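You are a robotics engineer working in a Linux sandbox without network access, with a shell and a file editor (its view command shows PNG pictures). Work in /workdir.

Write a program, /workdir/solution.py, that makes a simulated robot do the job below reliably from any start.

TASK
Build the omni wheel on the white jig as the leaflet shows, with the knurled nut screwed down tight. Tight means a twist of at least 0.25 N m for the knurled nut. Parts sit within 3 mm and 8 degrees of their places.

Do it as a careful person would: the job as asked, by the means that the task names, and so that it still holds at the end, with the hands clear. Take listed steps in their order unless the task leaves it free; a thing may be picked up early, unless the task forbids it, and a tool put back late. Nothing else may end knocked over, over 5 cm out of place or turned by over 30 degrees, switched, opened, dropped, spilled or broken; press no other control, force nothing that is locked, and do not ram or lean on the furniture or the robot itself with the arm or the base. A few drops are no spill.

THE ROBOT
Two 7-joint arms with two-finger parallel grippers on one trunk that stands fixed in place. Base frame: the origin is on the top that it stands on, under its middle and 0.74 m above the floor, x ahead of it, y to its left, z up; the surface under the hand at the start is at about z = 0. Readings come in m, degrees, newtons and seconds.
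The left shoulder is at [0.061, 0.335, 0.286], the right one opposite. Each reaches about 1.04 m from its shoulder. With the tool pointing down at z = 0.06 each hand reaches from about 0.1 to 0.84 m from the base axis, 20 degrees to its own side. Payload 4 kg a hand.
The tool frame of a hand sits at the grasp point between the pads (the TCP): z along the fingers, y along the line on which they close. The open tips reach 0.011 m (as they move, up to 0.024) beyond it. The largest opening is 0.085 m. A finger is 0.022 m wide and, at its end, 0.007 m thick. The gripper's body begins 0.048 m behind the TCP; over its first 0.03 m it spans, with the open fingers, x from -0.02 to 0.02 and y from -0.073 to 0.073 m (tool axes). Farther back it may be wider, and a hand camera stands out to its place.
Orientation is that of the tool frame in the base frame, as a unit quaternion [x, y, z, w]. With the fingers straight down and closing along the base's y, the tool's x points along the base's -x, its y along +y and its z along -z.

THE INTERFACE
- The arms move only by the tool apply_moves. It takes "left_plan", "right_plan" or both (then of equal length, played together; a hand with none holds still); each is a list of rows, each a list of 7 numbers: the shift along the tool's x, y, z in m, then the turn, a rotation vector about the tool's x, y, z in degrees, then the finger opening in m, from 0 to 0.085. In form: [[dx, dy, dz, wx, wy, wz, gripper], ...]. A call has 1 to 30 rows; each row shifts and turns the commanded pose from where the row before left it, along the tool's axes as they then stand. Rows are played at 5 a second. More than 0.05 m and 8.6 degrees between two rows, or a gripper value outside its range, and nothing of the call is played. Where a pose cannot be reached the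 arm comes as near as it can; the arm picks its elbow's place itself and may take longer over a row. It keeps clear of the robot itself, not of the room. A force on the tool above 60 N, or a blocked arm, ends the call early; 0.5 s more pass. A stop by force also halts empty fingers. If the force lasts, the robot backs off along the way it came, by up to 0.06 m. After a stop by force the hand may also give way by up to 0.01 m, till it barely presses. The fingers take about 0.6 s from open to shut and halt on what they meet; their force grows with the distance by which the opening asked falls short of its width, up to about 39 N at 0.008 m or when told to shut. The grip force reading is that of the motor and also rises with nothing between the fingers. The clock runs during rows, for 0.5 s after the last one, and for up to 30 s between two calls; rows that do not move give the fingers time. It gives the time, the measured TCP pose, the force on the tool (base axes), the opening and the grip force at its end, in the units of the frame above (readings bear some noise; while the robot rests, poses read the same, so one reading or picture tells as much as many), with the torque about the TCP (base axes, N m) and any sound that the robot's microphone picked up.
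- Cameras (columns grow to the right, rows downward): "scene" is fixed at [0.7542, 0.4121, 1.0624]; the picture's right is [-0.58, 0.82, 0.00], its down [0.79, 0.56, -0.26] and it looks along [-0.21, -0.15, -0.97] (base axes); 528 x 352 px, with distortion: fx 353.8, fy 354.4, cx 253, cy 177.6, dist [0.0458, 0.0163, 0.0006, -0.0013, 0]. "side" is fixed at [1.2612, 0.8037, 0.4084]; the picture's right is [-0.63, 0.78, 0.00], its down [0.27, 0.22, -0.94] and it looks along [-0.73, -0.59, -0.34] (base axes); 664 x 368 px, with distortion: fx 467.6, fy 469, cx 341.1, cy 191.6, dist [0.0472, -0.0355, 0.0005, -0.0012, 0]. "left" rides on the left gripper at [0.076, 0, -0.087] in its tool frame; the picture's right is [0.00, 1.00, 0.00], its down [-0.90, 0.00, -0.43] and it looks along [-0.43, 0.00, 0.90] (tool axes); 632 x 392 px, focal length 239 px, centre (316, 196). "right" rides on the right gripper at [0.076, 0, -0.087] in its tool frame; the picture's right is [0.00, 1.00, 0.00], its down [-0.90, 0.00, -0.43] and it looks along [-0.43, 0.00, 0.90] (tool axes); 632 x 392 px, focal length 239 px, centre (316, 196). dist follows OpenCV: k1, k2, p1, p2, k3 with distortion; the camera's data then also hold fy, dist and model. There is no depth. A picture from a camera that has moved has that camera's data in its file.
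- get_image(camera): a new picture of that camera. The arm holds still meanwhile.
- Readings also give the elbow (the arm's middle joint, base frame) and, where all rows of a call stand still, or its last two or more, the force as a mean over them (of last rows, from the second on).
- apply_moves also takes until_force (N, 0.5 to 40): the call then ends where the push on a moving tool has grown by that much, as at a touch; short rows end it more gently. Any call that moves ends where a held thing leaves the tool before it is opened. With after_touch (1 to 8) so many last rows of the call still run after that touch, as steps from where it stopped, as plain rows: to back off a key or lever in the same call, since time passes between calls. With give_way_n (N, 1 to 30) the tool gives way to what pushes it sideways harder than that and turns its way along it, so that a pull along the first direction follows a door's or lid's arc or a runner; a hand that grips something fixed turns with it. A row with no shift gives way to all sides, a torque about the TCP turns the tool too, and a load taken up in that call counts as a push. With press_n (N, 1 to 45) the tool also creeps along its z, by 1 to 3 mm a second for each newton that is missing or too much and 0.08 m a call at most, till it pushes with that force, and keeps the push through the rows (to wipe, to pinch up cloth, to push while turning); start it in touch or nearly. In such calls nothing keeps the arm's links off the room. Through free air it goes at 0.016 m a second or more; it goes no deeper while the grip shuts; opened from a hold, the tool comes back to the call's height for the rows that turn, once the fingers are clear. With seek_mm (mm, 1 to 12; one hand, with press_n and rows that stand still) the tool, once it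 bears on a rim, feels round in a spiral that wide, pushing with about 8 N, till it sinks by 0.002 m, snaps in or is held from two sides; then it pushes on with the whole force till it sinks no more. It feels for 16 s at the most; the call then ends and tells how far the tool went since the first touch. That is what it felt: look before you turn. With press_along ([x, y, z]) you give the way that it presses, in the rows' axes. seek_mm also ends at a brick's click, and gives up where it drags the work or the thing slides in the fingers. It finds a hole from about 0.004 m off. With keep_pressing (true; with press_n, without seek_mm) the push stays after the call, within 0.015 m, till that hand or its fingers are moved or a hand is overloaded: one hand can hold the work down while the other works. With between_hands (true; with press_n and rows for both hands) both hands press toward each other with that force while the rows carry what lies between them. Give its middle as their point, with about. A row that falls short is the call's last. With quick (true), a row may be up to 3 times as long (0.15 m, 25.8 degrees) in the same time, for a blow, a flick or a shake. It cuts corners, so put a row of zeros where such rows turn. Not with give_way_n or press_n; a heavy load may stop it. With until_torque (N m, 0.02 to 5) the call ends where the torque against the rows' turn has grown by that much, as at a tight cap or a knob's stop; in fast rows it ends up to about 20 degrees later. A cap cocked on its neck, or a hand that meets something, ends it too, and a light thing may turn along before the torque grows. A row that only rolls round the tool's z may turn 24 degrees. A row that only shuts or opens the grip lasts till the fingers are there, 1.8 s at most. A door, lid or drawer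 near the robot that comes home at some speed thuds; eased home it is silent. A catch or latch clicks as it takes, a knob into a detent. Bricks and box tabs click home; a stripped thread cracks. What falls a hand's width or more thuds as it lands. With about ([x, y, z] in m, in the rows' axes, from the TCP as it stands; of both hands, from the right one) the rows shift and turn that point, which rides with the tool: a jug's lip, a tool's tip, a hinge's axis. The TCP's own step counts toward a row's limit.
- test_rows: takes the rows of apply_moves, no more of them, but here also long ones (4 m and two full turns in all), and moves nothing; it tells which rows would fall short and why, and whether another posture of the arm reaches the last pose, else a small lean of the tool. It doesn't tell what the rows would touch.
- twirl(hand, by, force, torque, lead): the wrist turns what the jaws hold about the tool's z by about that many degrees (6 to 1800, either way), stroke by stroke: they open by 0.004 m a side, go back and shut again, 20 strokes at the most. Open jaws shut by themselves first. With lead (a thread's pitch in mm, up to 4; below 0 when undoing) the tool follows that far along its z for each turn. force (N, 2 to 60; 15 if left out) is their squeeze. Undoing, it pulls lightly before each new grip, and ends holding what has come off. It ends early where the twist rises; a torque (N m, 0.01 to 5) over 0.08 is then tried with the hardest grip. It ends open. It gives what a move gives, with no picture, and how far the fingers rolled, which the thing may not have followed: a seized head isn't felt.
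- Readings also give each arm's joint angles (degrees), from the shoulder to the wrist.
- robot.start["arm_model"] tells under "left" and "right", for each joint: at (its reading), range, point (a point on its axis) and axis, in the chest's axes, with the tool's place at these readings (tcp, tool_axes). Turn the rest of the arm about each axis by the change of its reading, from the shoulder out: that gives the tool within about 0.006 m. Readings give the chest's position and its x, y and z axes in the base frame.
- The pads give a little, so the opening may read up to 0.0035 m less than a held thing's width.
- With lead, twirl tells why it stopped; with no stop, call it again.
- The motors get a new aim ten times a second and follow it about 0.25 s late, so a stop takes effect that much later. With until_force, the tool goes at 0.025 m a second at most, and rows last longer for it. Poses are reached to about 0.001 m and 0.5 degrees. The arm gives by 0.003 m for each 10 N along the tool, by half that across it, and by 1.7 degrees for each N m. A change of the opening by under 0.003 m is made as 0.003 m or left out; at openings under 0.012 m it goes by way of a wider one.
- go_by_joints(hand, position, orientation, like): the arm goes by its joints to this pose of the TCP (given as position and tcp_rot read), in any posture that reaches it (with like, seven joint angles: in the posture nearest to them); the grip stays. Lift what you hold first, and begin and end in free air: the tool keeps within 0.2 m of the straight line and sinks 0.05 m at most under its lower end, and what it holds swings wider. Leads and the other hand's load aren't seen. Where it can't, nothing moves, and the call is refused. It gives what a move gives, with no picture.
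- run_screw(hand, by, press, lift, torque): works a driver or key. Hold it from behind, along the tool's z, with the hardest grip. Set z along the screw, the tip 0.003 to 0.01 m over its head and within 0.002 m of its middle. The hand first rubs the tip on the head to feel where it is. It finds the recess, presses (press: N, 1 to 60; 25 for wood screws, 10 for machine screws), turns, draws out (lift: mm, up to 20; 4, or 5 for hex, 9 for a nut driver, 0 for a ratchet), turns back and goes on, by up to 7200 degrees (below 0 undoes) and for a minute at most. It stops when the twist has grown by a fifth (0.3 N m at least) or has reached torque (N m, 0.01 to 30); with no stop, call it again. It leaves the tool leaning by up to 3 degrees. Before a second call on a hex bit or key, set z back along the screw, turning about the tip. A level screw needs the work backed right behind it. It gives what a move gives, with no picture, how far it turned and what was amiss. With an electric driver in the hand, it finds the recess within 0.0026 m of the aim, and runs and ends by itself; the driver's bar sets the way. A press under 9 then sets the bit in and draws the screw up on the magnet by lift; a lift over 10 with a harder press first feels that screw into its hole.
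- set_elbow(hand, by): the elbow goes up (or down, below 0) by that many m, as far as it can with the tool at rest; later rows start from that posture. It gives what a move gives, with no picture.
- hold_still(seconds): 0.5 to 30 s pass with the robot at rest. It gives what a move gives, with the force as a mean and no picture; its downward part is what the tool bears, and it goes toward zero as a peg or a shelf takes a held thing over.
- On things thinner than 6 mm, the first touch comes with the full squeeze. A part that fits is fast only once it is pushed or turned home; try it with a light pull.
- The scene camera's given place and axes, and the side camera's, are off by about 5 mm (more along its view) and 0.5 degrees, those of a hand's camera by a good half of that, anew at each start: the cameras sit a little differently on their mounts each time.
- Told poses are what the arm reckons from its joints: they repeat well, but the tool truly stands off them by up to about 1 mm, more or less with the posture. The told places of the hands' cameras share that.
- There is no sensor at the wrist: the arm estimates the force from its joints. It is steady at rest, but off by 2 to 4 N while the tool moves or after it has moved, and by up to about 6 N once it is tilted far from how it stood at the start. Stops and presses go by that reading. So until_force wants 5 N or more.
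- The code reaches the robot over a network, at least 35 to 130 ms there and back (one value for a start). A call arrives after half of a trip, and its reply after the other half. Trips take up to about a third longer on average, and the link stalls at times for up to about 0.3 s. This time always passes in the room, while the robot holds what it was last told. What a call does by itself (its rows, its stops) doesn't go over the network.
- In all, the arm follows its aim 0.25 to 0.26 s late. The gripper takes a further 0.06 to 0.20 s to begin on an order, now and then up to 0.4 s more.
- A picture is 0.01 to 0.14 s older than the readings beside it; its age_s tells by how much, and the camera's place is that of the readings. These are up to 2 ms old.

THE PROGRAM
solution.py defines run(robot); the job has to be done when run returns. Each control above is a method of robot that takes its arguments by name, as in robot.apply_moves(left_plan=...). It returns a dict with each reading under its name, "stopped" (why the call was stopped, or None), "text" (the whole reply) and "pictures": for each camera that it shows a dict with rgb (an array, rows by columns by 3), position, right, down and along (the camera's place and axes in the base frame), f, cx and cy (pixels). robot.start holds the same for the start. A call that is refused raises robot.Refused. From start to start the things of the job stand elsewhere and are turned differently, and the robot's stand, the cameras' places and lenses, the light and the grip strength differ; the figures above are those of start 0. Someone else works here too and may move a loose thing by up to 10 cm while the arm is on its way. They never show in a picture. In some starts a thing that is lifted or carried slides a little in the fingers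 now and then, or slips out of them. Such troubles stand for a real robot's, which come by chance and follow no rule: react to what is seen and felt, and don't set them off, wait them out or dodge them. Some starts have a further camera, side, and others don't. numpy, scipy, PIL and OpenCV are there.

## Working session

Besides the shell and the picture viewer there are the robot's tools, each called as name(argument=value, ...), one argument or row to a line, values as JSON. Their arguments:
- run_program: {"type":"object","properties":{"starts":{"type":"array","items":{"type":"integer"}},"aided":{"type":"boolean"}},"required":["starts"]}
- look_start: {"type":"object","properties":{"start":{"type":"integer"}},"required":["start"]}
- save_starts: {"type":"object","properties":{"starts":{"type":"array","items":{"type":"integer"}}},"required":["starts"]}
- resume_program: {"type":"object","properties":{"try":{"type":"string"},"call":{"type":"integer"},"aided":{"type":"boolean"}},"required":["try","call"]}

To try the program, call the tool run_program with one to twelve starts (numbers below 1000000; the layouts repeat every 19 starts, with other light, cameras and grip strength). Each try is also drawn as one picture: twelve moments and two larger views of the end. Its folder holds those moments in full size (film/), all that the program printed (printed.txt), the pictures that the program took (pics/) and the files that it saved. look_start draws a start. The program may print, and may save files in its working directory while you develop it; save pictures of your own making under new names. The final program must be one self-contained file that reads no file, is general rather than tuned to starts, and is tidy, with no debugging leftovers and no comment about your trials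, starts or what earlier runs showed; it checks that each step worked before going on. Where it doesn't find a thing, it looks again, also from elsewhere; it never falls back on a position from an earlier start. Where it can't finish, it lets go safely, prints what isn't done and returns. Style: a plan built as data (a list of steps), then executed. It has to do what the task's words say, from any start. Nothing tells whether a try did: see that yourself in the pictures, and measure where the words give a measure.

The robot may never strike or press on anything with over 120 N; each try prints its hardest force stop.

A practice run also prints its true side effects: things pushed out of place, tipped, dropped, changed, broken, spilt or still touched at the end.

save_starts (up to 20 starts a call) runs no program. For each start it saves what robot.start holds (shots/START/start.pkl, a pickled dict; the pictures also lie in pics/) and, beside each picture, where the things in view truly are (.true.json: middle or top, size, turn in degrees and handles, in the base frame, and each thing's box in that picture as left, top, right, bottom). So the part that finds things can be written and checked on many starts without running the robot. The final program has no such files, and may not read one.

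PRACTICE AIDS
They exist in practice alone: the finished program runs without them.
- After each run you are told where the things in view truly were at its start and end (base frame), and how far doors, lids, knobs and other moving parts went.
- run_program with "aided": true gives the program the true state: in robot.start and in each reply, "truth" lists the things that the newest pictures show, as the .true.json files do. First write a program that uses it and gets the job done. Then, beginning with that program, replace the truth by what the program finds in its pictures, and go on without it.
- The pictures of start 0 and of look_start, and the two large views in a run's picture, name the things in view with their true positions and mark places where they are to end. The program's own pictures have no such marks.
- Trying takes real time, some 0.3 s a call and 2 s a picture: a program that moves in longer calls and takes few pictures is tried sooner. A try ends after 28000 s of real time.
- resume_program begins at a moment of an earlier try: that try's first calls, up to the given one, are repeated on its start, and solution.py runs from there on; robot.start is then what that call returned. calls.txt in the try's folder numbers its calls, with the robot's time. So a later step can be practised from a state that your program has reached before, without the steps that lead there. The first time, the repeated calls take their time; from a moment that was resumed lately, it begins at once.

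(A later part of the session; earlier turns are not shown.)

```bash
cd /workdir/dev; cat e2_job.py
```

```text
# ---------------------------------------------------------------- the job

HOME = (0.47, 0.25, 90)
LOOKOUTS = [  # rounds of places to look from: x, y and the way of the tool's x, as for the left hand
    [(0.27, 0.2, 90), HOME, (0.66, 0.22, 90)],
    [(0.62, 0.08, 90), (0.35, 0.07, 90)],
    [(0.36, 0.2, 0), (0.64, 0.3, 0), (0.5, 0.15, -90)],
]
ROUND_ABOUT = [(0, 0.1, 0), (90, 0.1, 0), (-90, 0.1, 0)]
LOOKOUT_HEIGHT, TRIES, ON_SEAT, PITCH = 0.31, 8, 2.5 * MM, 1.75 * MM
SURE_COLOUR = 0.78  # the shadow in an empty pocket is partly as black as a roller
TWISTS = [0.45] * 9 + [0.3] * 4  # N m, one for each go at the nut; a weak grip slips short of the higher one


class Job:
    def __init__(self, robot):
        self.robot, self.room, self.to_do = robot, Room(), list(PLAN)
        self.arms, pictures = [Arm(robot, "left"), Arm(robot, "right")], robot.start["pictures"]
        found = sightings([View(pictures["scene"])] + [View(pictures[arm.hand], arm) for arm in self.arms], ["jig"], 0.6)
        if found and found[0].pose[1, 3] < 0:
            self.arms.reverse()
        self.arm, self.held, self.in_hand = self.arms[0], None, None

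    # ---- getting to know the table

    def prepare(self, _):
        """Gives the job to the arm on the jig's side, parks the other one and finds all the things."""
        room = self.room
        for self.arm, idle in (self.arms, self.arms[::-1]):
            up, parked = raised(idle.aim, LOOKOUT_HEIGHT), pose((0.376, 0.17 * idle.side, 0.45), idle.aim[:3, :3])
            idle.move(*filter(idle.reaches, [up]), parked)
            self.arm.move(raised(self.arm.aim, LOOKOUT_HEIGHT))
            for views in self.look_round():
                for sighting in sightings(views, ["jig"], 0.65)[:1]:
                    room.things = [Thing("jig", sighting.pose)]
                    room.survey(views, self.wanted())
                    self.calibrate()
                    for view in views:
                        view.correct(self.arm.mount)
                    if not room.survey(views, self.wanted()):
                        self.search()
                    return room.note_rails()
        raise Trouble("the jig isn't found")

    def wanted(self):
        return [step.kind for step in self.to_do if step.kind]

    def go_to_lookout(self, x, y, yaw):
        self.travel(pose((x, y * self.arm.side, LOOKOUT_HEIGHT), tool_axes(yaw * self.arm.side)), WIDE)

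    def look_round(self):
        """Looks over the table from more and more places, and gives all the views after each round."""
        views = []
        for places in LOOKOUTS:
            for place in places:
                self.go_to_lookout(*place)
                views.append(self.arm.look())
                keep(views[-1])  # dev
            yield views

    def search(self):
        """Looks for the loose parts anew, if need be from every place. Tells whether all were found."""
        return any(self.room.survey(views, self.wanted()) for views in self.look_round())

    def look_at(self, place, stances):
        """Gives views of a place, from those stances that are free: each a yaw, a height and a shift ahead."""
        arm = self.arm
        ahead = bearing(place - arm.shoulder)
        for yaw, height, beyond in stances:
            tool = pose(place + UP * height + heading(ahead) * beyond, tool_axes(ahead + yaw * arm.side))
            if arm.reaches(tool) and hand_solid(WIDE).gap(tool, self.room.obstacles()) > 0.005:
                self.travel(tool, WIDE)
                yield arm.look()

    def calibrate(self):
        """Finds how the hand's camera sits, from pictures of the jig taken from several sides."""
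        arm, jig = self.arm, self.room.jig
        views = list(self.look_at(jig.place, [(90, 0.1, 0), (90, 0.1, -0.14), (90, 0.1, 0.14),
                                              (0, 0.12, 0.02), (0, 0.12, -0.09), (-90, 0.1, 0)]))
        jig.pose = max((Fit(views[:1], jig.shape, jig.pose @ level(yaw=yaw), (4, 4, 4, 0, 0, 4))
                        for yaw in range(0, 72, 12)), key=lambda fit: fit.quality).pose
        for spread in (4, 1):
            fits = [Fit([view], jig.shape, jig.pose, (spread, spread, spread, 0.3, 0.3, 1.5),
                        others=self.room.around(jig)) for view in views]
            for fit in fits * (spread == 1): note("calibrate", "jig", fit, fit.views[0])  # dev
            fits = [fit for fit in fits if fit.quality > GOOD_FIT]
            if len(fits) < 3:
                raise Trouble("the jig isn't seen well")
            arm.mount, jig.pose = camera_mount(fits)
        print("mount", (arm.mount * [1000, 1000, 1000, 1, 1, 1]).round(2), (jig.place * 1000).round(2), yaw_of(jig.pose))  # dev

    # ---- moving and measuring

    def travel(self, goal, opening=None):
        arm = self.arm
        if opening and opening < arm.width - 0.005:
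            arm.grip(opening)
        arm.opening = opening or arm.opening
        solid = hand_solid(max(arm.width, arm.opening), (self.held.shape, self.in_hand) if self.held else None)
        arm.move(*self.room.route(arm, goal, solid, self.held))

    def measure(self, view, thing, spread, odd_lies=(), least_colour=0.5):
        """Fits a thing near its known pose, else in odd lies, and notes the new pose if the picture bears it out."""
        def worth(fit):
            return fit.quality * colour_share(thing.kind, fit) ** 3

        if self.held:
            self.held.pose = view.tool @ self.in_hand
        others = self.room.around(thing)
        fits = (Fit([view], thing.shape, guess, spread, turn(UP * yaw_of(guess)), others)
                for guess, spread in [(thing.pose, spread), *odd_lies])
        fit = next(fits)
        if worth(fit) < SURE_FIT:
            fit = likeliest([fit, *fits], worth)
        note("measure", thing.kind, fit, view)  # dev
        if fit.guess is not thing.pose: print("      ODD tilt", round(angle_between(fit.pose[:3, 2], UP)))  # dev
        if fit.quality < GOOD_FIT or colour_share(thing.kind, fit) < least_colour:
            print("      rejected")  # dev
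            return False
        self.room.update(thing, fit.pose)
        return True

    def fit_held(self, view, in_hand):
        """Fits the part in the hand. It may have slid there, so a wide search competes with a close one."""
        thing = self.held
        spread = (1, 0.3, 0.6, 0, 0.7, 0.5) if thing.kind == "roller" else (1.5, 1, 1.5, 1, 2, 1.5)
        close, wide = (Fit([view], thing.shape, view.tool @ in_hand, spread, view.tool[:3, :3])
                       for spread in (spread, (4, 0.3, 4, 0, 7, 0.5)))
        tag = "" if in_hand is self.in_hand else "U"; note("held" + tag, thing.kind, close, view); note("wide" + tag, thing.kind, wide, view)  # dev
        if likeliest([close, wide]) is wide: print("      SLID")  # dev
        return likeliest([close, wide])

    def measure_held(self, view):
        """Notes how the part lies in the hand, if the picture shows that."""
        fit = self.fit_held(view, self.in_hand)
        if fit.quality > GOOD_FIT:
            self.in_hand = inverse(view.tool) @ fit.pose
        return fit.quality > GOOD_FIT

    def holds_upturned(self):
        view = self.arm.look()
        return self.fit_held(view, self.in_hand @ UPTURNED).quality > self.fit_held(view, self.in_hand).quality

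    # ---- taking and putting down

    def best_grasp(self, thing):
        """The handiest grasp that the arm reaches and that is clear of other things, if there is one."""
        def drawbacks(grasp):
            return room.bumps_at(grasp.tool), grasp.awkward, tilt_of(grasp.tool) + arm.swing(grasp.tool) / 100

        arm, room = self.arm, self.room
        options = [grasp._replace(tool=thing.pose @ grasp.tool) for grasp in GRASPS[thing.kind]]
        options = [grasp for grasp in options if tilt_of(grasp.tool) < MOST_TILT + 1 and arm.can_stand(grasp.tool)
                   and arm.reaches(backed(grasp.tool, 0.06)) and arm.reaches(shifted(grasp.tool, UP * 0.09))]
        options.sort(key=drawbacks)
        for margin in (0.01, 0.003):
            obstacles = room.obstacles(thing, thing.kind == "roller", margin)
            for grasp in options:
                if hand_solid(grasp.opening).gap(grasp.tool, obstacles) > 0.001:
                    return grasp
        return None

    def choose(self, kind):
        """The loose part of this kind that lies nearest to the jig and can be taken."""
        for thing in sorted(self.room.loose(kind), key=lambda thing: length(thing.place - self.room.jig.place)):
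            if self.best_grasp(thing):
                return thing
        raise Trouble(f"no {kind} is found that can be taken")

    def approach(self, thing):
        """Goes over a part and looks at it from close by. Returns the grasp for it."""
        arm, grasp = self.arm, self.best_grasp(thing)
        spread = (0.7, 0.7, 0, 0, 0, 0) if thing.base else (3, 3, 0.3, 0, 0, 4 * (thing.kind not in DISCS))
        for _ in range(4):
            if grasp is None:
                raise Trouble(f"the {thing.kind} can't be reached")
            self.travel(backed(grasp.tool, 0.06), grasp.opening)
            if not self.measure(arm.look(), thing, spread, () if thing.base else thing.odd_lies()):
                raise Trouble(f"the {thing.kind} isn't where it was")
            before, grasp = grasp, self.best_grasp(thing)
            if grasp and grasp.width == before.width and alike(grasp.tool, before.tool, 0.008, 20):
                return grasp
        raise Trouble(f"the {thing.kind} doesn't stay put")

    def reach_for(self, thing):
        """Brings the open fingers down on both sides of a part. Returns the grasp."""
        arm, grasp = self.arm, self.approach(thing)
        arm.move(backed(grasp.tool, 0.025))
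        for height in (0.008, 0.0):
            arm.move(backed(grasp.tool, height), pace=0.01, touching=True)
            say("down", height, arm, backed(grasp.tool, height))  # dev
            if carry(inverse(grasp.tool), arm.tool[:3, 3])[2] < -height - 0.0025:
                self.room.bumps.append(grasp.tool)
                raise Trouble(f"the fingers met something beside the {thing.kind}")
        return grasp

    def take(self, thing):
        """Grips a part and lifts it. Tells whether it can be built in as it is held."""
        arm, grasp = self.arm, self.reach_for(thing)
        in_hand, lay_flat = inverse(arm.tool) @ thing.pose, angle_between(thing.pose[:3, 2], UP) < 10
        arm.grip(0.0)
        say("gripped", thing.kind, arm, grasp.tool, round(tilt_of(grasp.tool)), grasp.awkward)  # dev
        if abs(arm.width - grasp.width) > 0.007:
            arm.grip(grasp.opening)
            self.room.bumps.append(grasp.tool)
            raise Trouble(f"the fingers didn't close on the {thing.kind}")
        if thing.kind == "roller" and not grasp.awkward:  # the fingers have centred it and turned it straight
            in_hand = pose(in_hand[:3, 3] * [1, 0, 1], turn([180, 0, 0]) @ turn(UP * 90))
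        self.held, self.in_hand, arm.holding = thing, in_hand, arm.width
        arm.move(shifted(grasp.tool, UP * 0.015), pace=0.008, touching=True)
        arm.move(shifted(grasp.tool, UP * 0.04), pace=0.015)
        return lay_flat and not grasp.awkward

    def lower(self, seat, tool, stages, wiggle=(0, 0, 0)):
        """Lowers the held part stage by stage, and wiggles it where it is held up. Tells whether it got down."""
        arm = self.arm
        arm.move(shifted(tool, UP * stages[0] * MM), pace=0.02)
        for stage in stages[1:]:
            goal = shifted(tool, UP * stage * MM)
            arm.move(goal, pace=0.004, touching=True)
            say("lower", stage, arm, goal)  # dev
            for x, y, yaw in np.diag(wiggle)[[2, 1, 0]]:
                if (x or y or yaw) and arm.tool[2, 3] > goal[2, 3] + 1.5 * MM:
                    offsets = [level(x * sign * MM, y * sign * MM, 0, yaw * sign) for sign in (1, -1, 0)]
                    arm.move(*(seat @ offset @ inverse(seat) @ goal for offset in offsets), pace=0.0012, touching=True)
                    say("WIGGLE", (x, y, yaw), arm, goal)  # dev
            if arm.tool[2, 3] > goal[2, 3] + 1.8 * MM:
                return False
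            if arm.tool[2, 3] < goal[2, 3] + 0.9 * MM:
                arm.settle(0.4)
        return True

    def let_go(self):
        arm, thing = self.arm, self.held
        thing.pose, self.held = arm.tool @ self.in_hand, None
        arm.grip(arm.width + WAYS[thing.kind].release * MM)
        say("let go", thing.kind, arm, arm.aim)  # dev
        self.back_off()

    def back_off(self):
        self.arm.move(backed(self.arm.aim, 0.02), pace=0.007, touching=True)
        self.arm.move(backed(self.arm.aim, 0.04), pace=0.02)

    def tool_to_leave(self):
        """The tool's pose on the held part as that is to lie. An upturned nut is set on its rim, to tip onto its collar."""
        if tilt_of(inverse(self.in_hand)) < 100:
            return inverse(self.in_hand)
        tool = pose(axes=tool_axes(0, (min(ANY_TILT), 0)))
        points = carry(tool @ self.in_hand, self.held.shape.points)
        return shifted(tool, -points[points[:, 2].argmin()] - [self.held.shape.radius, 0, 0])

    def places_aside(self):
        """Poses on free pieces of table where the upright hand reaches the held part; last, where it came from."""
        arm, thing, leaving = self.arm, self.held, self.tool_to_leave()
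        obstacles, solid = self.room.obstacles(thing), hand_solid(arm.width + 0.01)
        place, rest = carry(arm.tool, self.in_hand[:3, 3]), -thing.shape.extent[0, 2]
        for turned, spot in itertools.product((0, 60, -60, 120, -120, 180), self.room.free_spots(thing, place)):
            swing = bearing(spot - arm.shoulder) - bearing(place - arm.shoulder)
            seat = level(*spot[:2], rest, yaw_of(arm.tool) - yaw_of(leaving) + swing + turned)
            if (all(arm.reaches(pose(spot + UP * z, tool_axes(0)), 0.02) for z in (0, 0.12))
                    and all(arm.can_stand(shifted(seat @ leaving, UP * z)) for z in (0, 0.04))
                    and solid.gap(seat @ leaving, obstacles, table=-0.03) > 0.005):
                yield seat
        yield thing.home

    def put_aside(self):
        """Puts the held part down by feel on the nearest free place."""
        thing, seat = self.held, next(self.places_aside())
        self.travel(shifted(seat @ self.tool_to_leave(), UP * 0.04))
        stages = (12, 7, 3, 0) if self.measure_held(self.arm.look()) else range(36, -1, -4)
        self.lower(seat, seat @ self.tool_to_leave(), stages)
        self.let_go()
        thing.pose = thing.home = seat

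    def take_to_build(self, thing):
        """Takes a part as it has to go in; if need be it is put down and taken anew."""
        for _ in range(5):
            if not self.take(thing):
                self.put_aside()
            elif thing.kind == "nut" and self.holds_upturned():
                self.put_aside()
                thing.pose = thing.pose @ UPTURNED
            else:
                return
        raise Trouble(f"the {thing.kind} can't be held as it has to go in")

    def make_room(self, step):
        """Moves away the loose parts that lie where the wheel or the fingers will be."""
        for thing in self.room.loose():
            cloud = thing.cloud()
            in_the_way = length((cloud - self.room.jig.place)[:, :2]) < np.where(cloud[:, 2] > 0.015, 0.085, 0.066)
            if thing.kind != step.kind and in_the_way.any() and self.best_grasp(thing):
                self.take(thing)
                self.put_aside()

    # ---- building

    def seat_of(self, step):
        seat = self.room.built(step.base)[0].pose @ step.seat
        return level(*seat[:3, 3], yaw_of(seat))

    def tool_on(self, step):
        """The pose of the tool that puts the held part on the step's seat with the least turning of the hand."""
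        tools = [self.seat_of(step) @ turned @ inverse(self.in_hand) for turned in WAYS[step.kind].turns]
        solid, obstacles = hand_solid(self.arm.width), with_margin(self.room.leaflet, 0.005)
        tools = [tool for tool in tools if self.arm.can_stand(tool) and solid.gap(tool, obstacles) > 0]
        if not tools:
            raise Trouble(f"the {step.kind} can't be brought to its place")
        return min(tools, key=self.arm.swing)

    def bring(self, step):
        """Takes the step's part and lowers it onto its seat."""
        arm, way, (base,) = self.arm, WAYS[step.kind], self.room.built(step.base)
        self.make_room(step)
        self.take_to_build(self.choose(step.kind))
        for nudge in (0, 0.7, -0.7, 0):
            tool = self.tool_on(step)
            self.travel(shifted(tool, (UP * way.hover - heading(yaw_of(tool)) * way.aside) * MM))
            view = arm.look()
            if not self.measure_held(view):
                raise Trouble(f"the {step.kind} isn't seen in the hand")
            if not self.measure(view, base, (1, 1, 0.4, 0.1, 0.1, 0.3 if step.base == "jig" else 2)):
                raise Trouble(f"the {base.kind} isn't seen")
            seat = self.seat_of(step)
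            tool = shifted(self.tool_on(step), seat[:3, 1] * nudge * MM)
            arm.move(shifted(tool, UP * way.hover * MM))
            if self.lower(seat, tool, way.stages, way.wiggle):
                return
            arm.move(shifted(tool, UP * way.hover * MM), pace=0.01)
        raise Trouble(f"the {step.kind} doesn't go in")

    def lies_on_seat(self, step, thing):
        """Looks, if need be from several sides, whether a part lies on the step's seat, and notes it if so."""
        (base,), thing.pose = self.room.built(step.base), self.seat_of(step)
        spread = (0.5, 0.7, 0.3, 0.3, 0, 0.7) if thing.kind == "roller" else (1, 1, 1, 0.5, 0.5, 2)
        others = self.look_at(thing.place, ROUND_ABOUT)
        for view in itertools.chain([self.arm.look()], others):
            if thing.kind == "roller":
                self.measure(view, base, (1, 1, 0.4, 0.1, 0.1, 2))
            thing.pose = seat = self.seat_of(step)
            if self.measure(view, thing, spread, (), SURE_COLOUR) and length(thing.place - seat[:3, 3]) < ON_SEAT:
                print("   seat miss", (carry(inverse(seat), thing.place) * 1000).round(2))  # dev
                thing.base, thing.seat = base, step.seat
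                return True
        return False

    def confirm(self, step, thing):
        if not self.lies_on_seat(step, thing):
            raise Trouble(f"the {thing.kind} isn't seen in its place")

    def build(self, step):
        self.bring(step)
        thing = self.held
        self.let_go()
        self.confirm(step, thing)

    def start_nut(self, step):
        """Sets the nut on the end of the stud and gives it its first turn."""
        self.bring(step)
        if length(self.in_hand[:2, 3]) > 2.5 * MM or angle_between(self.in_hand[:3, 2], -UP) > 5:
            raise Trouble("the nut has slid off the axis of the hand")
        self.arm.play([np.zeros(6)] * 8, press_n=5)
        print("   nut touches at", ((self.arm.tool @ self.in_hand)[:3, 3] - self.seat_of(step)[:3, 3]) * 1000)  # dev
        if (self.arm.tool @ self.in_hand)[2, 3] < self.seat_of(step)[2, 3] - 4 * MM:
            raise Trouble("the nut sinks down the stud and doesn't bear on the thread")
        nut, self.held = self.held, None
        self.arm.twirl(1, PITCH, TWISTS[0])
        self.back_off()
        self.confirm(step, nut)

    def tighten(self, step):
        """Turns the nut till it stops the wrist three times running, and checks that it lies on the washer."""
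        (nut,), stops = self.room.built("nut"), 0
        for twist in TWISTS:
            nut.pose = level(*nut.place)
            self.reach_for(nut)
            to_go = max(0.0, nut.place[2] - self.seat_of(step)[2, 3])
            turns = min(to_go / PITCH + 1, 2.0)
            stops = stops + 1 if self.arm.twirl(turns, PITCH, twist) else 0
            nut.pose = shifted(nut.pose, -UP * min(to_go, turns * PITCH))
            self.back_off()
            if stops == 3:
                return self.confirm(step, nut)
        raise Trouble("the nut doesn't get tight")

    # ---- running the plan

    def clear_hand(self):
        """Takes the hand up from the work and puts down what it still holds."""
        arm = self.arm
        if self.held and not arm.holding:
            self.room.things.remove(self.held)
            self.held = None
        arm.move(shifted(arm.aim, UP * 0.03) if self.held else backed(arm.aim, 0.03), pace=0.01, touching=True)
        arm.move(raised(arm.aim, 0.14), pace=0.02, touching=True)
        arm.settle(1.0)
        if self.held:
            self.put_aside()

    def recover(self, step):
        """Gets ready for another try. Tells whether the step's part is in its place after all."""
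        snap(self.robot, self.arm)  # dev
        self.clear_hand()
        self.go_to_lookout(*HOME)
        self.arm.unwind()
        if not step.kind or self.search() or len(self.room.loose(step.kind)) == self.wanted().count(step.kind):
            return False
        thing = Thing(step.kind, self.seat_of(step))
        self.room.things.append(thing)
        if self.lies_on_seat(step, thing):
            return True
        thing.pose = self.seat_of(step)  # it may lie askew on the wheel
        views = self.look_at(thing.place, ROUND_ABOUT)
        if not any(self.measure(view, thing, (3, 3, 3, 3, 3, 5), thing.odd_lies(), SURE_COLOUR) for view in views):
            self.room.things.remove(thing)
        return False

    def carry_out(self, step):
        print("STEP", step.name, self.arm.reply["t"])  # dev
        for attempt in range(TRIES):
            try:
                if not (attempt and self.recover(step)):
                    getattr(self, step.action)(step)
                return True
            except (Trouble, self.robot.Refused) as trouble:
                print(f"{step.name}: {trouble}")
        return False

    def withdraw(self):
        for _ in range(TRIES):
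            try:
                self.clear_hand()
                return self.arm.move(raised(self.arm.aim, 0.25), touching=True)
            except (Trouble, self.robot.Refused) as trouble:
                print(f"withdrawing: {trouble}")


def camera_mount(fits):
    """The camera's mounting and the jig's pose that agree best with the edges found in all these fits."""
    def misses(values):
        mount, where = values[:6] * [MM, MM, MM, 1, 1, 1], level(*values[6:9] * MM, values[9])
        rows = [values[:3] / 4, values[3:6] / 0.3, [values[8] / 0.1]]
        for fit in fits:
            (edges,) = fit.edges
            edges.view.correct(mount)
            off = ((edges.view.project(carry(where, edges.local)) - edges.pixels) * edges.across).sum(1)
            rows.append((off - fit.target) * np.sqrt(fit.weight) * 0.5)
        return np.concatenate(rows)

    first = np.r_[np.zeros(6), fits[0].pose[:3, 3] / MM, yaw_of(fits[0].pose)]
    values = least_squares(misses, first, x_scale="jac").x
    misses(values)
    return values[:6] * [MM, MM, MM, 1, 1, 1], level(*values[6:9] * MM, values[9])


def run(robot):
    job = Job(robot)
    while job.to_do and job.carry_out(job.to_do[0]):
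        job.to_do.pop(0)
    job.withdraw()
    if job.to_do:
        print("Not done: " + "; ".join(step.name for step in job.to_do) + ".")
    else:
        print("The wheel is built and its nut is tight.")
```

```bash
cd /workdir/dev; cat a_geom.py b1_shapes.py b2_parts.py d1_arm.py
```

```text
"""Builds the omni wheel on its jig: hub, five rollers, middle plate, five rollers, cover, washer, nut.

Every part is found in pictures, fitted with a model of its edges, gripped, measured again in the
hand over its place, lowered by feel and checked. Lengths are in m and angles in degrees, except in
the tables of shapes, which are in mm. A pose is a 4 x 4 matrix in the base frame.
"""
import contextlib
import functools
import itertools
from collections import namedtuple

import cv2
import numpy as np
from scipy.optimize import least_squares
from scipy.spatial import ConvexHull
from scipy.spatial.transform import Rotation

MM = 0.001
UP = np.array([0.0, 0.0, 1.0])
WIDE = 0.085


class Trouble(Exception):
    """Something didn't go as planned; the step may be tried again."""


# ---------------------------------------------------------------- geometry

def turn(vector):
    return Rotation.from_rotvec(vector, degrees=True).as_matrix()


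def turn_of(matrix):
    return Rotation.from_matrix(matrix).as_rotvec(degrees=True)


def heading(angle):
    return np.array([np.cos(np.radians(angle)), np.sin(np.radians(angle)), 0.0])


def bearing(vector):
    return float(np.degrees(np.arctan2(vector[1], vector[0])))


def wrap(angle, period=360.0):
    return (angle + period / 2) % period - period / 2


def length(vectors):
    return np.linalg.norm(vectors, axis=-1)


def unit(vectors):
    return vectors / np.maximum(length(vectors), 1e-12)[..., None]


def ramp(value, zero, one):
    return np.clip((value - zero) / (one - zero), 0.0, 1.0)


def pose(position=(0, 0, 0), axes=np.eye(3)):
    matrix = np.eye(4)
    matrix[:3, :3], matrix[:3, 3] = axes, position
    return matrix


def level(x=0.0, y=0.0, z=0.0, yaw=0.0):
    return pose((x, y, z), turn(UP * yaw))


def shifted(matrix, shift):
    return pose(shift) @ matrix


def carry(matrix, points):
    return points @ matrix[:3, :3].T + matrix[:3, 3]


def inverse(matrix):
    return np.linalg.inv(matrix)


def yaw_of(matrix):
    return bearing(matrix[:3, 0])


def angle_between(a, b):
    return float(np.degrees(np.arccos(np.clip(a @ b, -1, 1))))


def alike(a, b, distance, angle):
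    """Whether two poses differ by less than this distance and this angle."""
    step = inverse(a) @ b
    return length(step[:3, 3]) < distance and length(turn_of(step[:3, :3])) < angle


def box(x, y, z, step):
    """Points that fill the box with these three ranges."""
    ticks = [np.linspace(a, b, int(np.ceil(abs(b - a) / step)) + 1) for a, b in (x, y, z)]
    return np.stack(np.meshgrid(*ticks, indexing="ij"), -1).reshape(-1, 3)


# ---------------------------------------------------------------- shapes of the parts (mm)

def circle(radius, middle=(0, 0), corners=48):
    angles = np.arange(corners) * 2 * np.pi / corners
    return np.c_[np.cos(angles), np.sin(angles)] * radius + middle


def pentagon(apothem):
    return circle(apothem / np.cos(np.pi / 5), corners=5)


def star(half_pocket, first_pocket):
    """A plate's outline, from the line between the middle of a pocket and the middle of an arm."""
    half = np.c_[half_pocket, np.zeros(len(half_pocket))]
    sector = np.r_[half[::-1] * [1, -1, 1], half]
    return np.concatenate([sector @ turn(UP * (first_pocket + 72 * k)).T for k in range(5)])[:, :2]


def prism(outline, bottom, top, hole=None):
    return [(bottom, outline), (top, outline)], hole


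def lathe(profile, hole=None):
    corners = int(np.clip(4 * max(radius for _, radius in profile), 10, 60))
    return [(z, circle(radius, corners=corners)) for z, radius in profile], hole


class Shape:
    """A part's model, made of solids that are stacks of outlines: its edges and what lies inside it."""
    CELL, REACH, SPACING = 0.25, 70.0, 1.6

    def __init__(self, solids, axes=np.eye(3)):
        self.axes = axes
        size = int(2 * self.REACH / self.CELL)
        self.low, self.high = np.full((size, size), 1e3), np.full((size, size), -1e3)
        edges = []
        for levels, hole in solids:
            self._fill(levels, hole)
            edges += self._edges(levels)
            if hole is not None:
                edges += self._edges([(levels[0][0], hole[::-1]), (levels[-1][0], hole[::-1])])
        self.points, self.tangents, self.face_a, self.face_b = np.array(edges).transpose(1, 0, 2) @ axes.T
        self.points *= MM
        self.sharp = (self.face_a * self.face_b).sum(1) < 0.8
        self.extent = np.array([self.points.min(0), self.points.max(0)])
        self.middle, self.radius = UP * self.extent[:, 2].mean(), length(self.points[:, :2]).max()
        grid = box(*(self.extent + [[1.5 * MM], [-1.5 * MM]]).T, step=np.ptp(self.extent, axis=0).max() / 20)
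        inward = -MM * unit(self.face_a + self.face_b)
        self.body, self.skin = grid[self.holds(grid)], (self.points + inward)[self.holds(self.points + 8 * inward)][::3]

    def _fill(self, levels, hole):
        def area(outline):
            corners = np.round(((outline + self.REACH) / self.CELL - 0.5) * 16).astype(np.int32)
            return cv2.fillPoly(np.zeros(self.low.shape, np.uint8), [corners], 1, shift=4) > 0

        for (z0, outline0), (z1, outline1) in zip(levels, levels[1:]):
            inside = area((outline0 + outline1) / 2)
            if hole is not None:
                inside &= ~area(hole)
            self.low[inside] = np.minimum(self.low[inside], z0)
            self.high[inside] = np.maximum(self.high[inside], z1)

    def _edges(self, levels):
        """Points along the edges of a stack, each with its direction and the two faces' normals."""
        rings = np.array([np.c_[outline, np.full(len(outline), z)] for z, outline in levels])
        onward = np.roll(rings, -1, 1)
        sides = unit(np.cross(onward[:-1] - rings[:-1], rings[1:] - rings[:-1]))
        cap = np.broadcast_to(UP, (1,) + sides.shape[1:])
        lines = [(rings, onward, np.r_[-cap, sides], np.r_[sides, cap]),
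                 (rings[:-1], rings[1:], np.roll(sides, 1, 1), sides)]
        samples = []
        for group in lines:
            for start, end, face_a, face_b in zip(*(part.reshape(-1, 3) for part in group)):
                count = max(1, round(length(end - start) / self.SPACING))
                samples += [(start + (end - start) * (k + 0.5) / count, unit(end - start), face_a, face_b)
                            for k in range(count)]
        return samples

    def holds(self, points):
        """Which of these points (m, in the part's frame) lie inside the part."""
        local = points @ self.axes / MM
        cell = np.clip((local[..., :2] + self.REACH) / self.CELL, 0, len(self.low) - 1).astype(int)
        cell = cell[..., 1], cell[..., 0]
        return (self.low[cell] < local[..., 2]) & (local[..., 2] < self.high[cell])


POCKET = [(22.9, 8.85), (37.0, 17.9), (56.9, 17.9), (56.0, 24.45), (53.9, 28.7)]
SEATED_POCKET = POCKET[:2] + [(47.5, 17.9), (47.5, 24.45), (53.6, 24.45), (53.6, 17.9)] + POCKET[2:]
BARREL = [(z, 12.05 - 2.35 * (z / 16.4) ** 2) for z in np.linspace(-16.4, 16.4, 13)]
SCREWS = [prism(circle(3.3, 36 * heading(72 * k)[:2], 12), 5.2, 6.2) for k in range(5)]

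SHAPES = {
    "jig": Shape([lathe([(0, 45.9), (5.2, 45.9)]), lathe([(5.2, 22.1), (20, 22.1)]), prism(pentagon(7.4), 20, 29.5)]
                 + SCREWS),
    "hub": Shape([prism(star(SEATED_POCKET, 0), 0, 11), prism(pentagon(12.7), 11, 42.4),
                  lathe([(42.4, 5.9), (61.6, 5.9), (62.6, 5.1)])]),
    "middle": Shape([prism(star(POCKET, 0), 0, 9.5, pentagon(13.5)),
                     prism(star(SEATED_POCKET, 36), 9.5, 25, pentagon(13.5))]),
    "cover": Shape([prism(star(POCKET, 36), 0, 8, pentagon(13.5))]),
    "washer": Shape([lathe([(0, 20.9), (8, 20.9)], circle(6.6, corners=24))]),
    "nut": Shape([lathe([(0, 15.2), (4, 15.2), (4, 18.6), (14.2, 17.9)], circle(6.6, corners=24))]),
    "roller": Shape([lathe(BARREL), lathe([(-23.2, 2.5), (23.2, 2.5)])], axes=turn([90, 0, 0])),
}
UPTURNED = pose(UP * 14.2 * MM, turn([180, 0, 0]))  # the nut with its collar on top


# ---------------------------------------------------------------- the arm

def tool_axes(yaw, lean=(0, 0)):
    """yaw tells where the tool's x (the camera's side) points, lean which way and how far the fingers lean."""
    return turn([lean[1], -lean[0], 0]) @ turn(UP * yaw) @ np.diag([1.0, -1.0, -1.0])


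def backed(tool, distance):
    return shifted(tool, -tool[:3, 2] * distance)


def tilt_of(tool):
    return angle_between(tool[:3, 2], -UP)


def raised(tool, height):
    return shifted(tool, UP * max(0.0, height - tool[2, 3]))


class Arm:
    """One arm: its readings, its reach, and moves to poses of the tool."""
    HAND_LENGTH, NEAREST, FARTHEST, MOST_ROLL = 0.3095, 0.252, 0.718, 115.0

    def __init__(self, robot, hand):
        self.robot, self.hand, self.side = robot, hand, 1 if hand == "left" else -1
        self.shoulder = np.array([0.061, 0.335 * self.side, 0.286])
        self.read(robot.start)
        self.camera, self.mount = inverse(self.tool) @ camera_of(robot.start["pictures"][hand]), np.zeros(6)
        self.aim, self.opening, self.holding = self.tool, WIDE, None

    def read(self, reply):
        self.tool = pose(reply[self.hand + "_position"], Rotation.from_quat(reply[self.hand + "_tcp_rot"]).as_matrix())
        self.width = reply[self.hand + "_grip_width"]
        self.roll = reply[self.hand + "_joint angles"][6]
        self.reply = reply

    def look(self):
        return View(self.robot.get_image(camera=self.hand)["pictures"][self.hand], self)

    def to_wrist(self, tool):
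        return backed(tool, self.HAND_LENGTH)[:3, 3] - self.shoulder

    def reaches(self, tool, spare=0.0):
        to_wrist = self.to_wrist(tool)
        return self.NEAREST + spare <= length(to_wrist) <= self.FARTHEST - spare and length(to_wrist[:2]) > 0.15

    def stance(self, tool, roll=0.0):
        """Position, yaw and lean. The yaw is counted so that the last joint stays in its range, near this roll."""
        lean = unit(tool[:2, 2]) * tilt_of(tool)
        yaw = bearing(turn([-lean[1], lean[0], 0]) @ tool[:3, 0])
        expected = bearing(self.to_wrist(tool)) - self.side * roll
        return np.r_[tool[:3, 3], expected + wrap(yaw - expected), lean]

    def can_stand(self, tool):
        roll = self.stance(tool)[3] - bearing(self.to_wrist(tool))
        return self.reaches(tool) and abs(roll) <= self.MOST_ROLL

    def swing(self, tool):
        """How far the hand has to turn to get to this pose."""
        return abs(self.stance(tool)[3] - self.stance(self.aim, self.roll)[3])

    def way(self, goals, pace):
        """The poses, one for each row, that lead through these goals with a halt at each."""
        poses, here = [], self.stance(self.aim, self.roll)
        for goal in goals:
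            there = self.stance(goal)
            if abs(wrap(there[3] - here[3])) < 8:
                there[3] = here[3] + wrap(there[3] - here[3])
            rows = max(1, int(np.ceil(max(length(there[:3] - here[:3]) / pace, length(there[3:] - here[3:]) / 7.5))))
            poses += [pose(s[:3], tool_axes(s[3], s[4:])) for s in np.linspace(here, there, rows + 1)[1:]] + [goal]
            here = there
        return poses

    def ways_to(self, goal):
        """Lists of goals that lead to this one: the low and straight ones first, then higher ones and detours."""
        start, end = self.stance(self.aim, self.roll), self.stance(goal)
        across, half = np.cross(UP, unit((end - start)[:3] * [1, 1, 0])), (start + end) / 2
        choices = itertools.product(np.arange(0.03, 0.36, 0.015), (0, 0.08, -0.08, 0.16, -0.16))
        for height, detour in sorted(choices, key=lambda choice: choice[0] + abs(choice[1])):
            first, last = (raised(tool, height) for tool in (self.aim, goal))
            bend = pose((first[:3, 3] + last[:3, 3]) / 2 + across * detour, tool_axes(half[3], half[4:]))
            needed = height > start[2], detour != 0, height > end[2], True
            yield list(itertools.compress((first, bend, last, goal), needed))

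    def play(self, rows, aim=None, **options):
        """Plays rows that lead to this aim. Without one, or after a stop, the arm aims at where it has got to."""
        plan = [[*map(float, row), self.opening] for row in rows]
        self.read(self.robot.apply_moves(**{self.hand + "_plan": plan}, **options))
        stopped = self.reply["stopped"]
        self.aim = self.tool if stopped or aim is None else aim
        if self.holding and (self.width < self.holding - 5 * MM or "left the tool" in (stopped or "")):
            self.holding = None
            print("   ", stopped, self.tool[:3, 3], self.width, self.reply["t"])  # dev
            raise Trouble("the part slipped out of the fingers")
        return stopped

    def move(self, *goals, pace=0.04, touching=False):
        """Moves through these poses. Unless it may be touching something, the tool has to get there."""
        poses = [self.aim] + self.way(goals, pace)
        steps = [inverse(a) @ b for a, b in zip(poses, poses[1:])]
        rows = [[*step[:3, 3], *turn_of(step[:3, :3])] for step in steps]
        for first in range(0, len(rows), 30):
            stopped = self.play(rows[first:first + 30], poses[min(first + 30, len(rows))])
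            if stopped:
                raise Trouble(f"a move was stopped: {stopped}")
        if not touching:
            if not alike(self.aim, self.tool, 5 * MM, 3):
                self.aim = self.tool
                raise Trouble("the hand didn't get where it was sent")
            self.settle(0.7)

    def settle(self, share):
        """Rows only tell steps, so the pose aimed at drifts: in free air the reading corrects it."""
        miss = inverse(self.aim) @ self.tool
        self.aim = self.aim @ pose(miss[:3, 3] * share, turn(turn_of(miss[:3, :3]) * share))

    def unwind(self):
        """Puts the elbow back on top: it drifts aside as the arm goes to and fro, till a joint runs out."""
        if abs(self.reply[self.hand + "_joint angles"][2]) > 20:
            with contextlib.suppress(self.robot.Refused):
                self.read(self.robot.go_by_joints(hand=self.hand, position=self.reply[self.hand + "_position"],
                                                  orientation=self.reply[self.hand + "_tcp_rot"],
                                                  like=[0, 20, 0, 90, 0, 70, self.roll]))
                self.aim = self.tool

    def grip(self, opening):
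        self.opening, self.holding = float(np.clip(opening, 0, WIDE)), None
        self.play([np.zeros(6)] * 2, self.aim)

    def twirl(self, turns, pitch, twist):
        """Turns a nut, and ends open. Tells whether it stopped the wrist with the twist asked for."""
        self.read(self.robot.twirl(hand=self.hand, by=360 * turns, force=15, torque=twist, lead=pitch / MM))
        self.aim, self.opening, self.holding = self.tool, min(self.width, WIDE), None
        print("    twirl", round(360 * turns), twist, [self.reply[k] for k in ("stopped", "t", "fingers rolled", "strokes", self.hand + "_force")])  # dev
        return "torque asked" in (self.reply["stopped"] or "")
```

```bash
cd /workdir/dev; cat d2_room.py e1_grips.py z_dev.py z_flip.py build.sh
```

```text
# ---------------------------------------------------------------- the things on the table, and ways between them

class Thing:
    """A part or the jig. Once built in, it has a seat on another thing."""

    def __init__(self, kind, where):
        self.kind, self.shape, self.pose, self.home = kind, SHAPES[kind], where, where
        self.base = self.seat = None

    @property
    def place(self):
        return self.pose[:3, 3]

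    def cloud(self):
        return carry(self.pose, np.r_[self.shape.points[::2], self.shape.body])

    def odd_lies(self):
        """How a part that has fallen may lie near its noted place: poses, each with the spread for a fit."""
        flat = level(*self.place, yaw_of(self.pose))
        if self.kind == "roller":  # flat at any height, or with one end propped up
            propped = [flat @ pose(UP * 3 * MM, turn([tilt, 0, 0])) for tilt in (-38, -28, 28, 38)]
            return [(flat, (3, 3, 3, 0, 0, 10))] + [(lie, (3, 3, 1, 1.5, 0, 7)) for lie in propped]
        if self.kind in DISCS and self.place[2] < 0.03:
            on_rim = pose(UP * self.shape.radius, turn([90, 0, 0])) @ pose(-self.shape.middle)
            spot = level(*carry(self.pose, self.shape.middle)[:2])
            lies = [(spot @ level(yaw=yaw) @ on_rim, (5, 5, 0.5, 3, 3, 8)) for yaw in range(0, 360, 20)]
            return lies + [(spot @ UPTURNED, (3, 3, 0.3, 0, 0, 0))] * (self.kind == "nut")
        return [(shifted(flat, UP * rise * MM), (4, 4, 4, 5, 5, 5)) for rise in (0, 12, 24)]


class Solid:
    """Convex blocks that move with the tool."""

    def __init__(self, blocks):
        self.blocks, self.corners = blocks, np.concatenate(blocks)
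        self.planes = [np.unique(ConvexHull(block).equations.round(6), axis=0) for block in blocks]

    def gap(self, tool, obstacles, table=0.0):
        """The least room left to the table's height and to obstacles (points, each with its own margin)."""
        local = carry(inverse(tool), obstacles[:, :3])
        near = ((local > self.corners.min(0) - 0.05) & (local < self.corners.max(0) + 0.05)).all(1)
        gaps = [((local[near] @ planes[:, :3].T + planes[:, 3]).max(1) - obstacles[near, 3]).min(initial=0.03)
                for planes in self.planes]
        return min(*gaps, carry(tool, self.corners)[:, 2].min() - table)


@functools.lru_cache(maxsize=None)
def bare_hand(opening):
    upper_parts = [((30, 100), (-30, 30), (-125, -72)),  # camera
                   ((30, 80), (-47, 47), (-200, -135)),  # the wrist's own camera
                   ((-14, 14), (-70, 70), (-112, -74)),  # knuckles
                   ((-56, 45), (-45, 45), (-350, -85))]  # wrist
    return Solid(gripper_blocks(opening) + [box(*ranges, step=1000) * MM for ranges in upper_parts])


def hand_solid(opening, load=None):
    """The hand, and with it the outline of a load given as (shape, pose in the hand)."""
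    hand = bare_hand(round(opening, 3))
    if load is None:
        return hand
    shape = load[0]
    outline = box(*shape.extent.T, 1) if shape is SHAPES["roller"] else post((0, 0), shape.radius, *shape.extent[:, 2])
    return Solid(hand.blocks + [carry(load[1], outline)])


def with_margin(points, margin):
    return np.c_[points, np.full(len(points), margin)]


def post(middle, radius, bottom, top):
    """Points on an upright cylinder."""
    ring = circle(radius, middle, 20)
    return np.concatenate([np.c_[ring, np.full(len(ring), z)] for z in np.linspace(bottom, top, 2 + int((top - bottom) / 0.015))])


ROBOT_POSTS = np.r_[post((0.06, 0.33), 0.048, 0, 0.25), post((0.06, -0.33), 0.048, 0, 0.25),
                    post((0.02, 0), 0.05, 0, 0.1), post((0.02, 0), 0.025, 0.1, 0.5)]


RAILS = np.concatenate([box((-26, 26), (side * 18, side * 25), (15, 21), 3.5) for side in (-1, 1)]) * MM


class Room:
    """What is known of the table: things, the leaflet on its stand and the roller tray."""

    def __init__(self):
        self.things, self.bumps, self.space = [], [], np.zeros(COARSE.points.shape[:2])
        self.leaflet = self.tray = self.rails = np.zeros((0, 3))

    @property
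    def jig(self):
        return self.things[0]

    def loose(self, kind=None):
        return [thing for thing in self.things if thing.base is None and thing.kind != "jig" and kind in (None, thing.kind)]

    def built(self, kind=None):
        return [thing for thing in self.things if (thing.base or thing.kind == "jig") and kind in (None, thing.kind)]

    def survey(self, views, wanted):
        """Finds the loose parts of a list of kinds, and what else is on the table. Tells whether all were found."""
        leaflet = find_leaflet(views, self.jig.place)
        self.leaflet = self.leaflet if leaflet is None else leaflet
        table, self.tray = seen_as(views, "table").max(0) > 0.5, find_tray(views)
        self.things, missing = self.built(), list(wanted)
        for sighting in sightings(views, set(wanted), 0.45):
            thing = self.identify(sighting) if missing else None
            if thing and thing.kind in missing:
                missing.remove(thing.kind)
                self.things.append(thing)
                table |= length((COARSE.points - thing.place)[..., :2]) < thing.shape.radius + 0.01
        self.space = COARSE.room_in(cv2.morphologyEx(table.astype(np.uint8), cv2.MORPH_CLOSE, np.ones((3, 3))))
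        print("survey", missing, [(t.kind, *(t.place * 1000).round().astype(int).tolist(), round(yaw_of(t.pose))) for t in self.loose()])  # dev
        return not missing

    def identify(self, sighting):
        """The new thing that a sighting shows, if it is none of the known ones and its edges bear it out."""
        _, kind, where, view = sighting
        place, radius = where[:3, 3], SHAPES[kind].radius
        if (any(length((thing.place - place)[:2]) < max(radius, thing.shape.radius) for thing in self.things)
                or not view.shows(place[None] + UP * LOOKS[kind].height * MM,
                                  [(thing.shape, thing.pose) for thing in self.things])[0]):
            return None
        if kind == "roller":
            in_tray = (length((self.tray - place)[:, :2]) < 0.008).any()
            where = shifted(where, UP * (0.018 if in_tray else 0.012))
        guesses = [(kind, where)]
        if kind == "middle":  # its two layers of arms look alike from above
            guesses.append((kind, where @ level(yaw=36)))
        if kind in DISCS:
            guesses = [(disc, where) for disc in DISCS]
        fits = [(kind, Fit([view], SHAPES[kind], guess, (3, 3, 0.5, 0, 0, 5 * (kind not in DISCS))))
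                for kind, guess in guesses]
        kind, fit = max(fits, key=lambda pair: pair[1].quality)
        print("     id", [(k, round(f.quality, 2)) for k, f in fits]) if len(fits) > 1 else 0  # dev
        return Thing(kind, level(*fit.pose[:2, 3], where[2, 3], yaw_of(fit.pose))) if fit.quality > GOOD_FIT else None

    def note_rails(self):
        """Notes where the tray's rails run, from the rollers that lie on them side by side."""
        poses = [roller.pose for roller in self.loose("roller") if roller.place[2] > 0.015]
        if poses:
            yaw = bearing(np.median([heading(2 * yaw_of(where)) for where in poses], 0)) / 2
            self.rails = np.concatenate([carry(level(*where[:2, 3], 0, yaw), RAILS) for where in poses])

    def free_spots(self, thing, near):
        """Places on the table where a thing can be put down, the nearest first."""
        radius = thing.shape.radius
        spots = COARSE.points[::3, ::3][self.space[::3, ::3] > radius + 0.025]
        others = np.concatenate([other.cloud() for other in self.things if other is not thing])
        for spot in sorted(spots, key=lambda spot: length(spot - near)):
            if (length(spot - self.jig.place) > radius + 0.1
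                    and length((others - spot)[:, :2]).min() > radius + 0.025):
                yield spot

    def update(self, thing, where):
        """Notes a new pose of a thing, and of the rollers that it bears."""
        thing.pose = where
        for roller in self.built("roller"):
            if roller.base is thing:
                roller.pose = where @ roller.seat

    def around(self, thing):
        """The shapes and poses of the other things that may hide this one."""
        return [(other.shape, other.pose) for other in self.things
                if other is not thing and length(other.place - thing.place) < 0.16]

    def bumps_at(self, tool):
        """How much the fingers have met near this pose; a bump in nearly the same pose counts twice."""
        return sum(alike(bump, tool, 0.03, angle) for bump in self.bumps for angle in (8, 45))

    def obstacles(self, without=None, into_tray=False, margin=0.01):
        """Points that the hand must stay off, each with a margin: none for parts, this one for what is less sure."""
        clouds = [thing.cloud() for thing in self.things if thing is not without]
        return np.r_[with_margin(np.concatenate(clouds + [self.rails if into_tray else self.tray]), 0.0),
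                     with_margin(np.r_[self.leaflet, ROBOT_POSTS], margin)]

    def route(self, arm, goal, solid, without=None):
        """Goals for the arm that lead to this one past the things in the way, with as much room as can be had."""
        def clear(tool):
            wanted = min(room, *(gap + widening * length(tool[:3, 3] - place) for place, gap in ends))
            return arm.reaches(tool, spare=-0.006) and solid.gap(tool, obstacles) > wanted - 0.001

        for room, widening, margin in ((0.012, 0.2, 0.01), (0.005, 0.2, 0.01), (0.002, 0.05, 0.005)):
            obstacles = self.obstacles(without, margin=margin)
            ends = [(end[:3, 3], solid.gap(end, obstacles)) for end in (arm.aim, goal)]
            for goals in arm.ways_to(goal):
                if all(map(clear, arm.way(goals, 0.012))):
                    return goals
        raise Trouble("there is no free way")


# ---------------------------------------------------------------- how each part is held and where it goes (mm)

# A grasp: the tool's pose on the part, the part's width there, how wide the fingers open to get there, and how
# awkward it is. A part is built in only with a grasp that is not awkward at all; else it is put down and taken anew.
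Grasp = namedtuple("Grasp", "tool width opening awkward")
MOST_TILT = 63
ANY_TILT = range(-45, MOST_TILT + 1, 3)


def pinches(point, way, width, depth, room, tilts, awkward=0):
    """Grasps that reach so deep under a point of a part's top, with the tool's x pointing this way."""
    for tilt in tilts:
        # A tilted finger dips into the part with one corner; that corner's cut is centred on the point.
        axes, slope, sign = tool_axes(way, heading(way)[:2] * tilt), np.tan(np.radians(abs(tilt))), np.copysign(1, tilt)
        behind = depth * slope
        ahead = min(FINGER_WIDTH * np.hypot(1, slope) - behind, depth / max(slope, 1e-6))
        tips = point - UP * depth + sign * (axes[:, 0] * FINGER_WIDTH - heading(way) * (ahead - behind)) / 2
        yield Grasp(backed(pose(tips * MM, axes), tip_reach(width * MM)), width * MM, (width + room) * MM,
                    awkward + (tilt != 0))


def hub_grasps():
    for angle, flip in itertools.product(range(0, 360, 72), (90, -90)):
        yield from pinches(1.5 * heading(angle) + UP * 42.4, angle + flip, 28.5, 20, 20, ANY_TILT)


def plate_grasps(top, depth, most_tilt):
    """Upright fingers wedge into two pockets. Tilted ones would ride up there, so they take the neck of an arm."""
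    slight, steep = range(-most_tilt, most_tilt + 1, 3), [tilt for tilt in ANY_TILT if abs(tilt) >= 30]
    for angle, flip in itertools.product(range(0, 360, 72), (0, 180)):
        yield from pinches(10.6 * heading(angle + 36) + UP * top, angle + 36 + flip, 48.5, depth, 22, slight)
        yield from pinches(32.1 * heading(angle) + UP * top, angle + flip, 13.8, 6.3, 9, steep)


def disc_grasps(top, width, depth, tilts=ANY_TILT):
    for way in range(0, 360, 15):
        yield from pinches(UP * top, way, width, depth, 16, tilts)


def nut_grasps():
    """An upturned nut is taken with the hand as flat as can be, so that the hand can swing it over."""
    yield from disc_grasps(14.2, 37.6, 9.5)
    for grasp in disc_grasps(10.2, 37.6, 8.5, range(39, MOST_TILT + 1, 3)):
        yield grasp._replace(tool=UPTURNED @ grasp.tool, awkward=2 + MOST_TILT - round(tilt_of(grasp.tool)))


def roller_grasps():
    """The fingers take the barrel, leaning round it if need be; in a tight place, the ends of the axle."""
    for way, tilt in itertools.product((90, -90), ANY_TILT):
        axes, depth = tool_axes(way, heading(way + 90)[:2] * tilt), 6 * MM * (1 - abs(tilt) / 75)
        yield Grasp(backed(pose(axes=axes), tip_reach(24 * MM) - depth), 24 * MM, 30.5 * MM, 0)
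    for way in (0, 180):
        yield from pinches(UP * 5, way, 46.4, 10, 7, ANY_TILT, awkward=1)
        for skew, aside in itertools.product(range(-21, 22, 7), (0, -2, 2, -4, 4)):
            yield from pinches(UP * 5 + heading(way + skew) * aside, way + skew, 46.4, 10, 7, [0],
                               awkward=2 + abs(skew) * 0.4 + abs(aside))


GRASPS = {
    "hub": list(hub_grasps()),
    "middle": list(plate_grasps(25, 12, 18)),
    "cover": list(plate_grasps(8, 6.3, 9)),
    "washer": list(disc_grasps(8, 41.8, 6.3)),
    "nut": list(nut_grasps()),
    "roller": list(roller_grasps()),
}


# How a part goes in: the poses on its seat that are alike, how high over it and how far aside the hand looks from,
# the heights at which it feels for a hindrance, how it wiggles then (x, y, turn), and how far the fingers let go.
Way = namedtuple("Way", "turns hover aside stages wiggle release")
FIFTHS, ANY_TURN = [level(yaw=yaw) for yaw in range(0, 360, 72)], [level(yaw=yaw) for yaw in range(0, 360, 15)]
LEANING = [pose(axes=turn([0, 18, 0])) @ level(yaw=yaw) for yaw in (0, 180)]
WAYS = {
    "hub": Way(FIFTHS, 25, 0, (12, 6, 0), (1.2, 1.2, 3), 12),
    "roller": Way(LEANING, 45, 0, (15, 9, 3, 0), (1.0, 1.6, 0), 6),
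    "middle": Way(FIFTHS, 64, 60, (54, 47, 34, 28, 12, 5, 0), (1.2, 1.2, 2), 8),
    "cover": Way(FIFTHS, 40, 60, (29, 22, 12, 6, 3, 0), (1.2, 1.2, 2), 4),
    "washer": Way(ANY_TURN, 32, 35, (21, 15, 8, 0), (1.5, 1.5, 0), 10),
    "nut": Way(ANY_TURN, 16, 35, (5,), (0, 0, 0), 10),
}

Step = namedtuple("Step", "name action kind base seat")


def roller_steps(base, first_pocket, height):
    return [Step(f"roller {k + 1} in the {base} plate", "build", "roller", base,
                 level(yaw=first_pocket + 72 * k) @ level(50.55 * MM, 0, height * MM)) for k in range(5)]


PLAN = [
    Step("jig and parts found", "prepare", None, None, None),
    Step("hub plate on the jig", "build", "hub", "jig", level(z=20 * MM)),
    *roller_steps("hub", 0, 8),
    Step("middle plate on the hub", "build", "middle", "hub", level(z=11 * MM)),
    *roller_steps("middle", 36, 22),
    Step("cover plate on the middle plate", "build", "cover", "middle", level(z=25 * MM)),
    Step("washer on the stud", "build", "washer", "hub", level(z=44 * MM)),
    Step("nut started on the stud", "start_nut", "nut", "hub", level(z=61 * MM)),
    Step("nut screwed down tight", "tighten", None, "hub", level(z=52 * MM)),
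]



# ---- dev only
import pickle
np.set_printoptions(suppress=True, linewidth=200, legacy="1.25")
_SEEN = []
def keep(view):
    if not hasattr(view, "n"):
        _SEEN.append(0); view.n = len(_SEEN)
        pickle.dump(dict(rgb=view.rgb.astype(np.uint8), told=view.told, camera=view.camera, focal=view.focal, centre=view.centre, tool=view.tool, opening=view.opening), open(f"v{view.n:03d}.pkl", "wb"))
    return view.n
def note(what, kind, fit, view):
    n = keep(view)
    pickle.dump((kind, fit.guess, fit.pose, fit.spread, fit.axes, [(next(k for k in SHAPES if SHAPES[k] is s), p) for s, p in fit.others]), open(f"v{n:03d}_{what}_{kind}.fit", "wb"))
    T = fit.pose
    _LOG.write(f"  v{n} {what} {kind} {(T[:3,3]*1000).round(1)} yaw {yaw_of(T):.1f} d {(fit.state*fit.spread*[1000,1000,1000,1,1,1]).round(1)} q {fit.quality:.2f} n {fit.count}\n")
def say(what, arg, arm, goal, *more):
    _LOG.write(f"    {what} {arg} {more or ''} err {((arm.tool[:3,3]-goal[:3,3])*1000).round(1)} F {arm.reply[arm.hand+'_force']} w {arm.width} g {arm.reply[arm.hand+'_grip_force']} t {arm.reply['t']} {np.round(arm.reply[arm.hand+'_joint angles']).astype(int) if what in('gripped','let go') else ''}\n")
def snap(robot, arm):
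    keep(arm.look()); robot.get_image(camera="scene"); _LOG.write(f"  snap v{len(_SEEN)}\n")
_LOG = open("log.txt", "w", buffering=1)
_print = print
def print(*a):
    _print(*a, file=_LOG)
    if isinstance(a[0], str) and (": " in a[0][:45] or a[0].startswith("The wheel")) and not a[0].startswith(("t:", " ")) and "\n" not in a[0]: _print(*a)

# ---- dev only: turns the nut upside down on purpose, forgets that, and takes it as for building
def run(robot):
    job = Job(robot); job.prepare(None); room = job.room; arm = job.arm
    for k in range(3):
        try:
            (nut,) = room.loose("nut")
            if job.best_grasp(nut).awkward: job.take(nut); job.put_aside()
            nut.pose = nut.pose @ UPTURNED
            Job.measure = lambda self, view, thing, *a: True
            print("FLIP on purpose"); job.take(nut); Job.measure = _M
            seat = next(job.places_aside()); tool = seat @ job.tool_to_leave()
            job.travel(shifted(tool, UP * 0.04))
            arm.move(shifted(tool, UP * 0.03) @ pose(axes=turn([0, -17, 0]))); print("tilt", tilt_of(arm.tool))
            job.let_go()
            job.clear_hand(); job.go_to_lookout(*HOME); job.arm.unwind(); job.search()
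            print("NOW RIGHT IT"); (nut,) = room.loose("nut")
            job.take_to_build(nut); print("HELD UPRIGHT"); _print("held upright", job.arm.reply["t"])
            job.put_aside()
            break
        except Trouble as t:
            print("trouble:", t); Job.measure = _M; job.clear_hand(); job.search()
    job.withdraw()
_M, _H = Job.measure, Job.measure_held
#!/bin/sh
cd /workdir/dev; cat [a-e]*_*.py "$@" > ../solution.py; python3 -m py_compile ../solution.py
```

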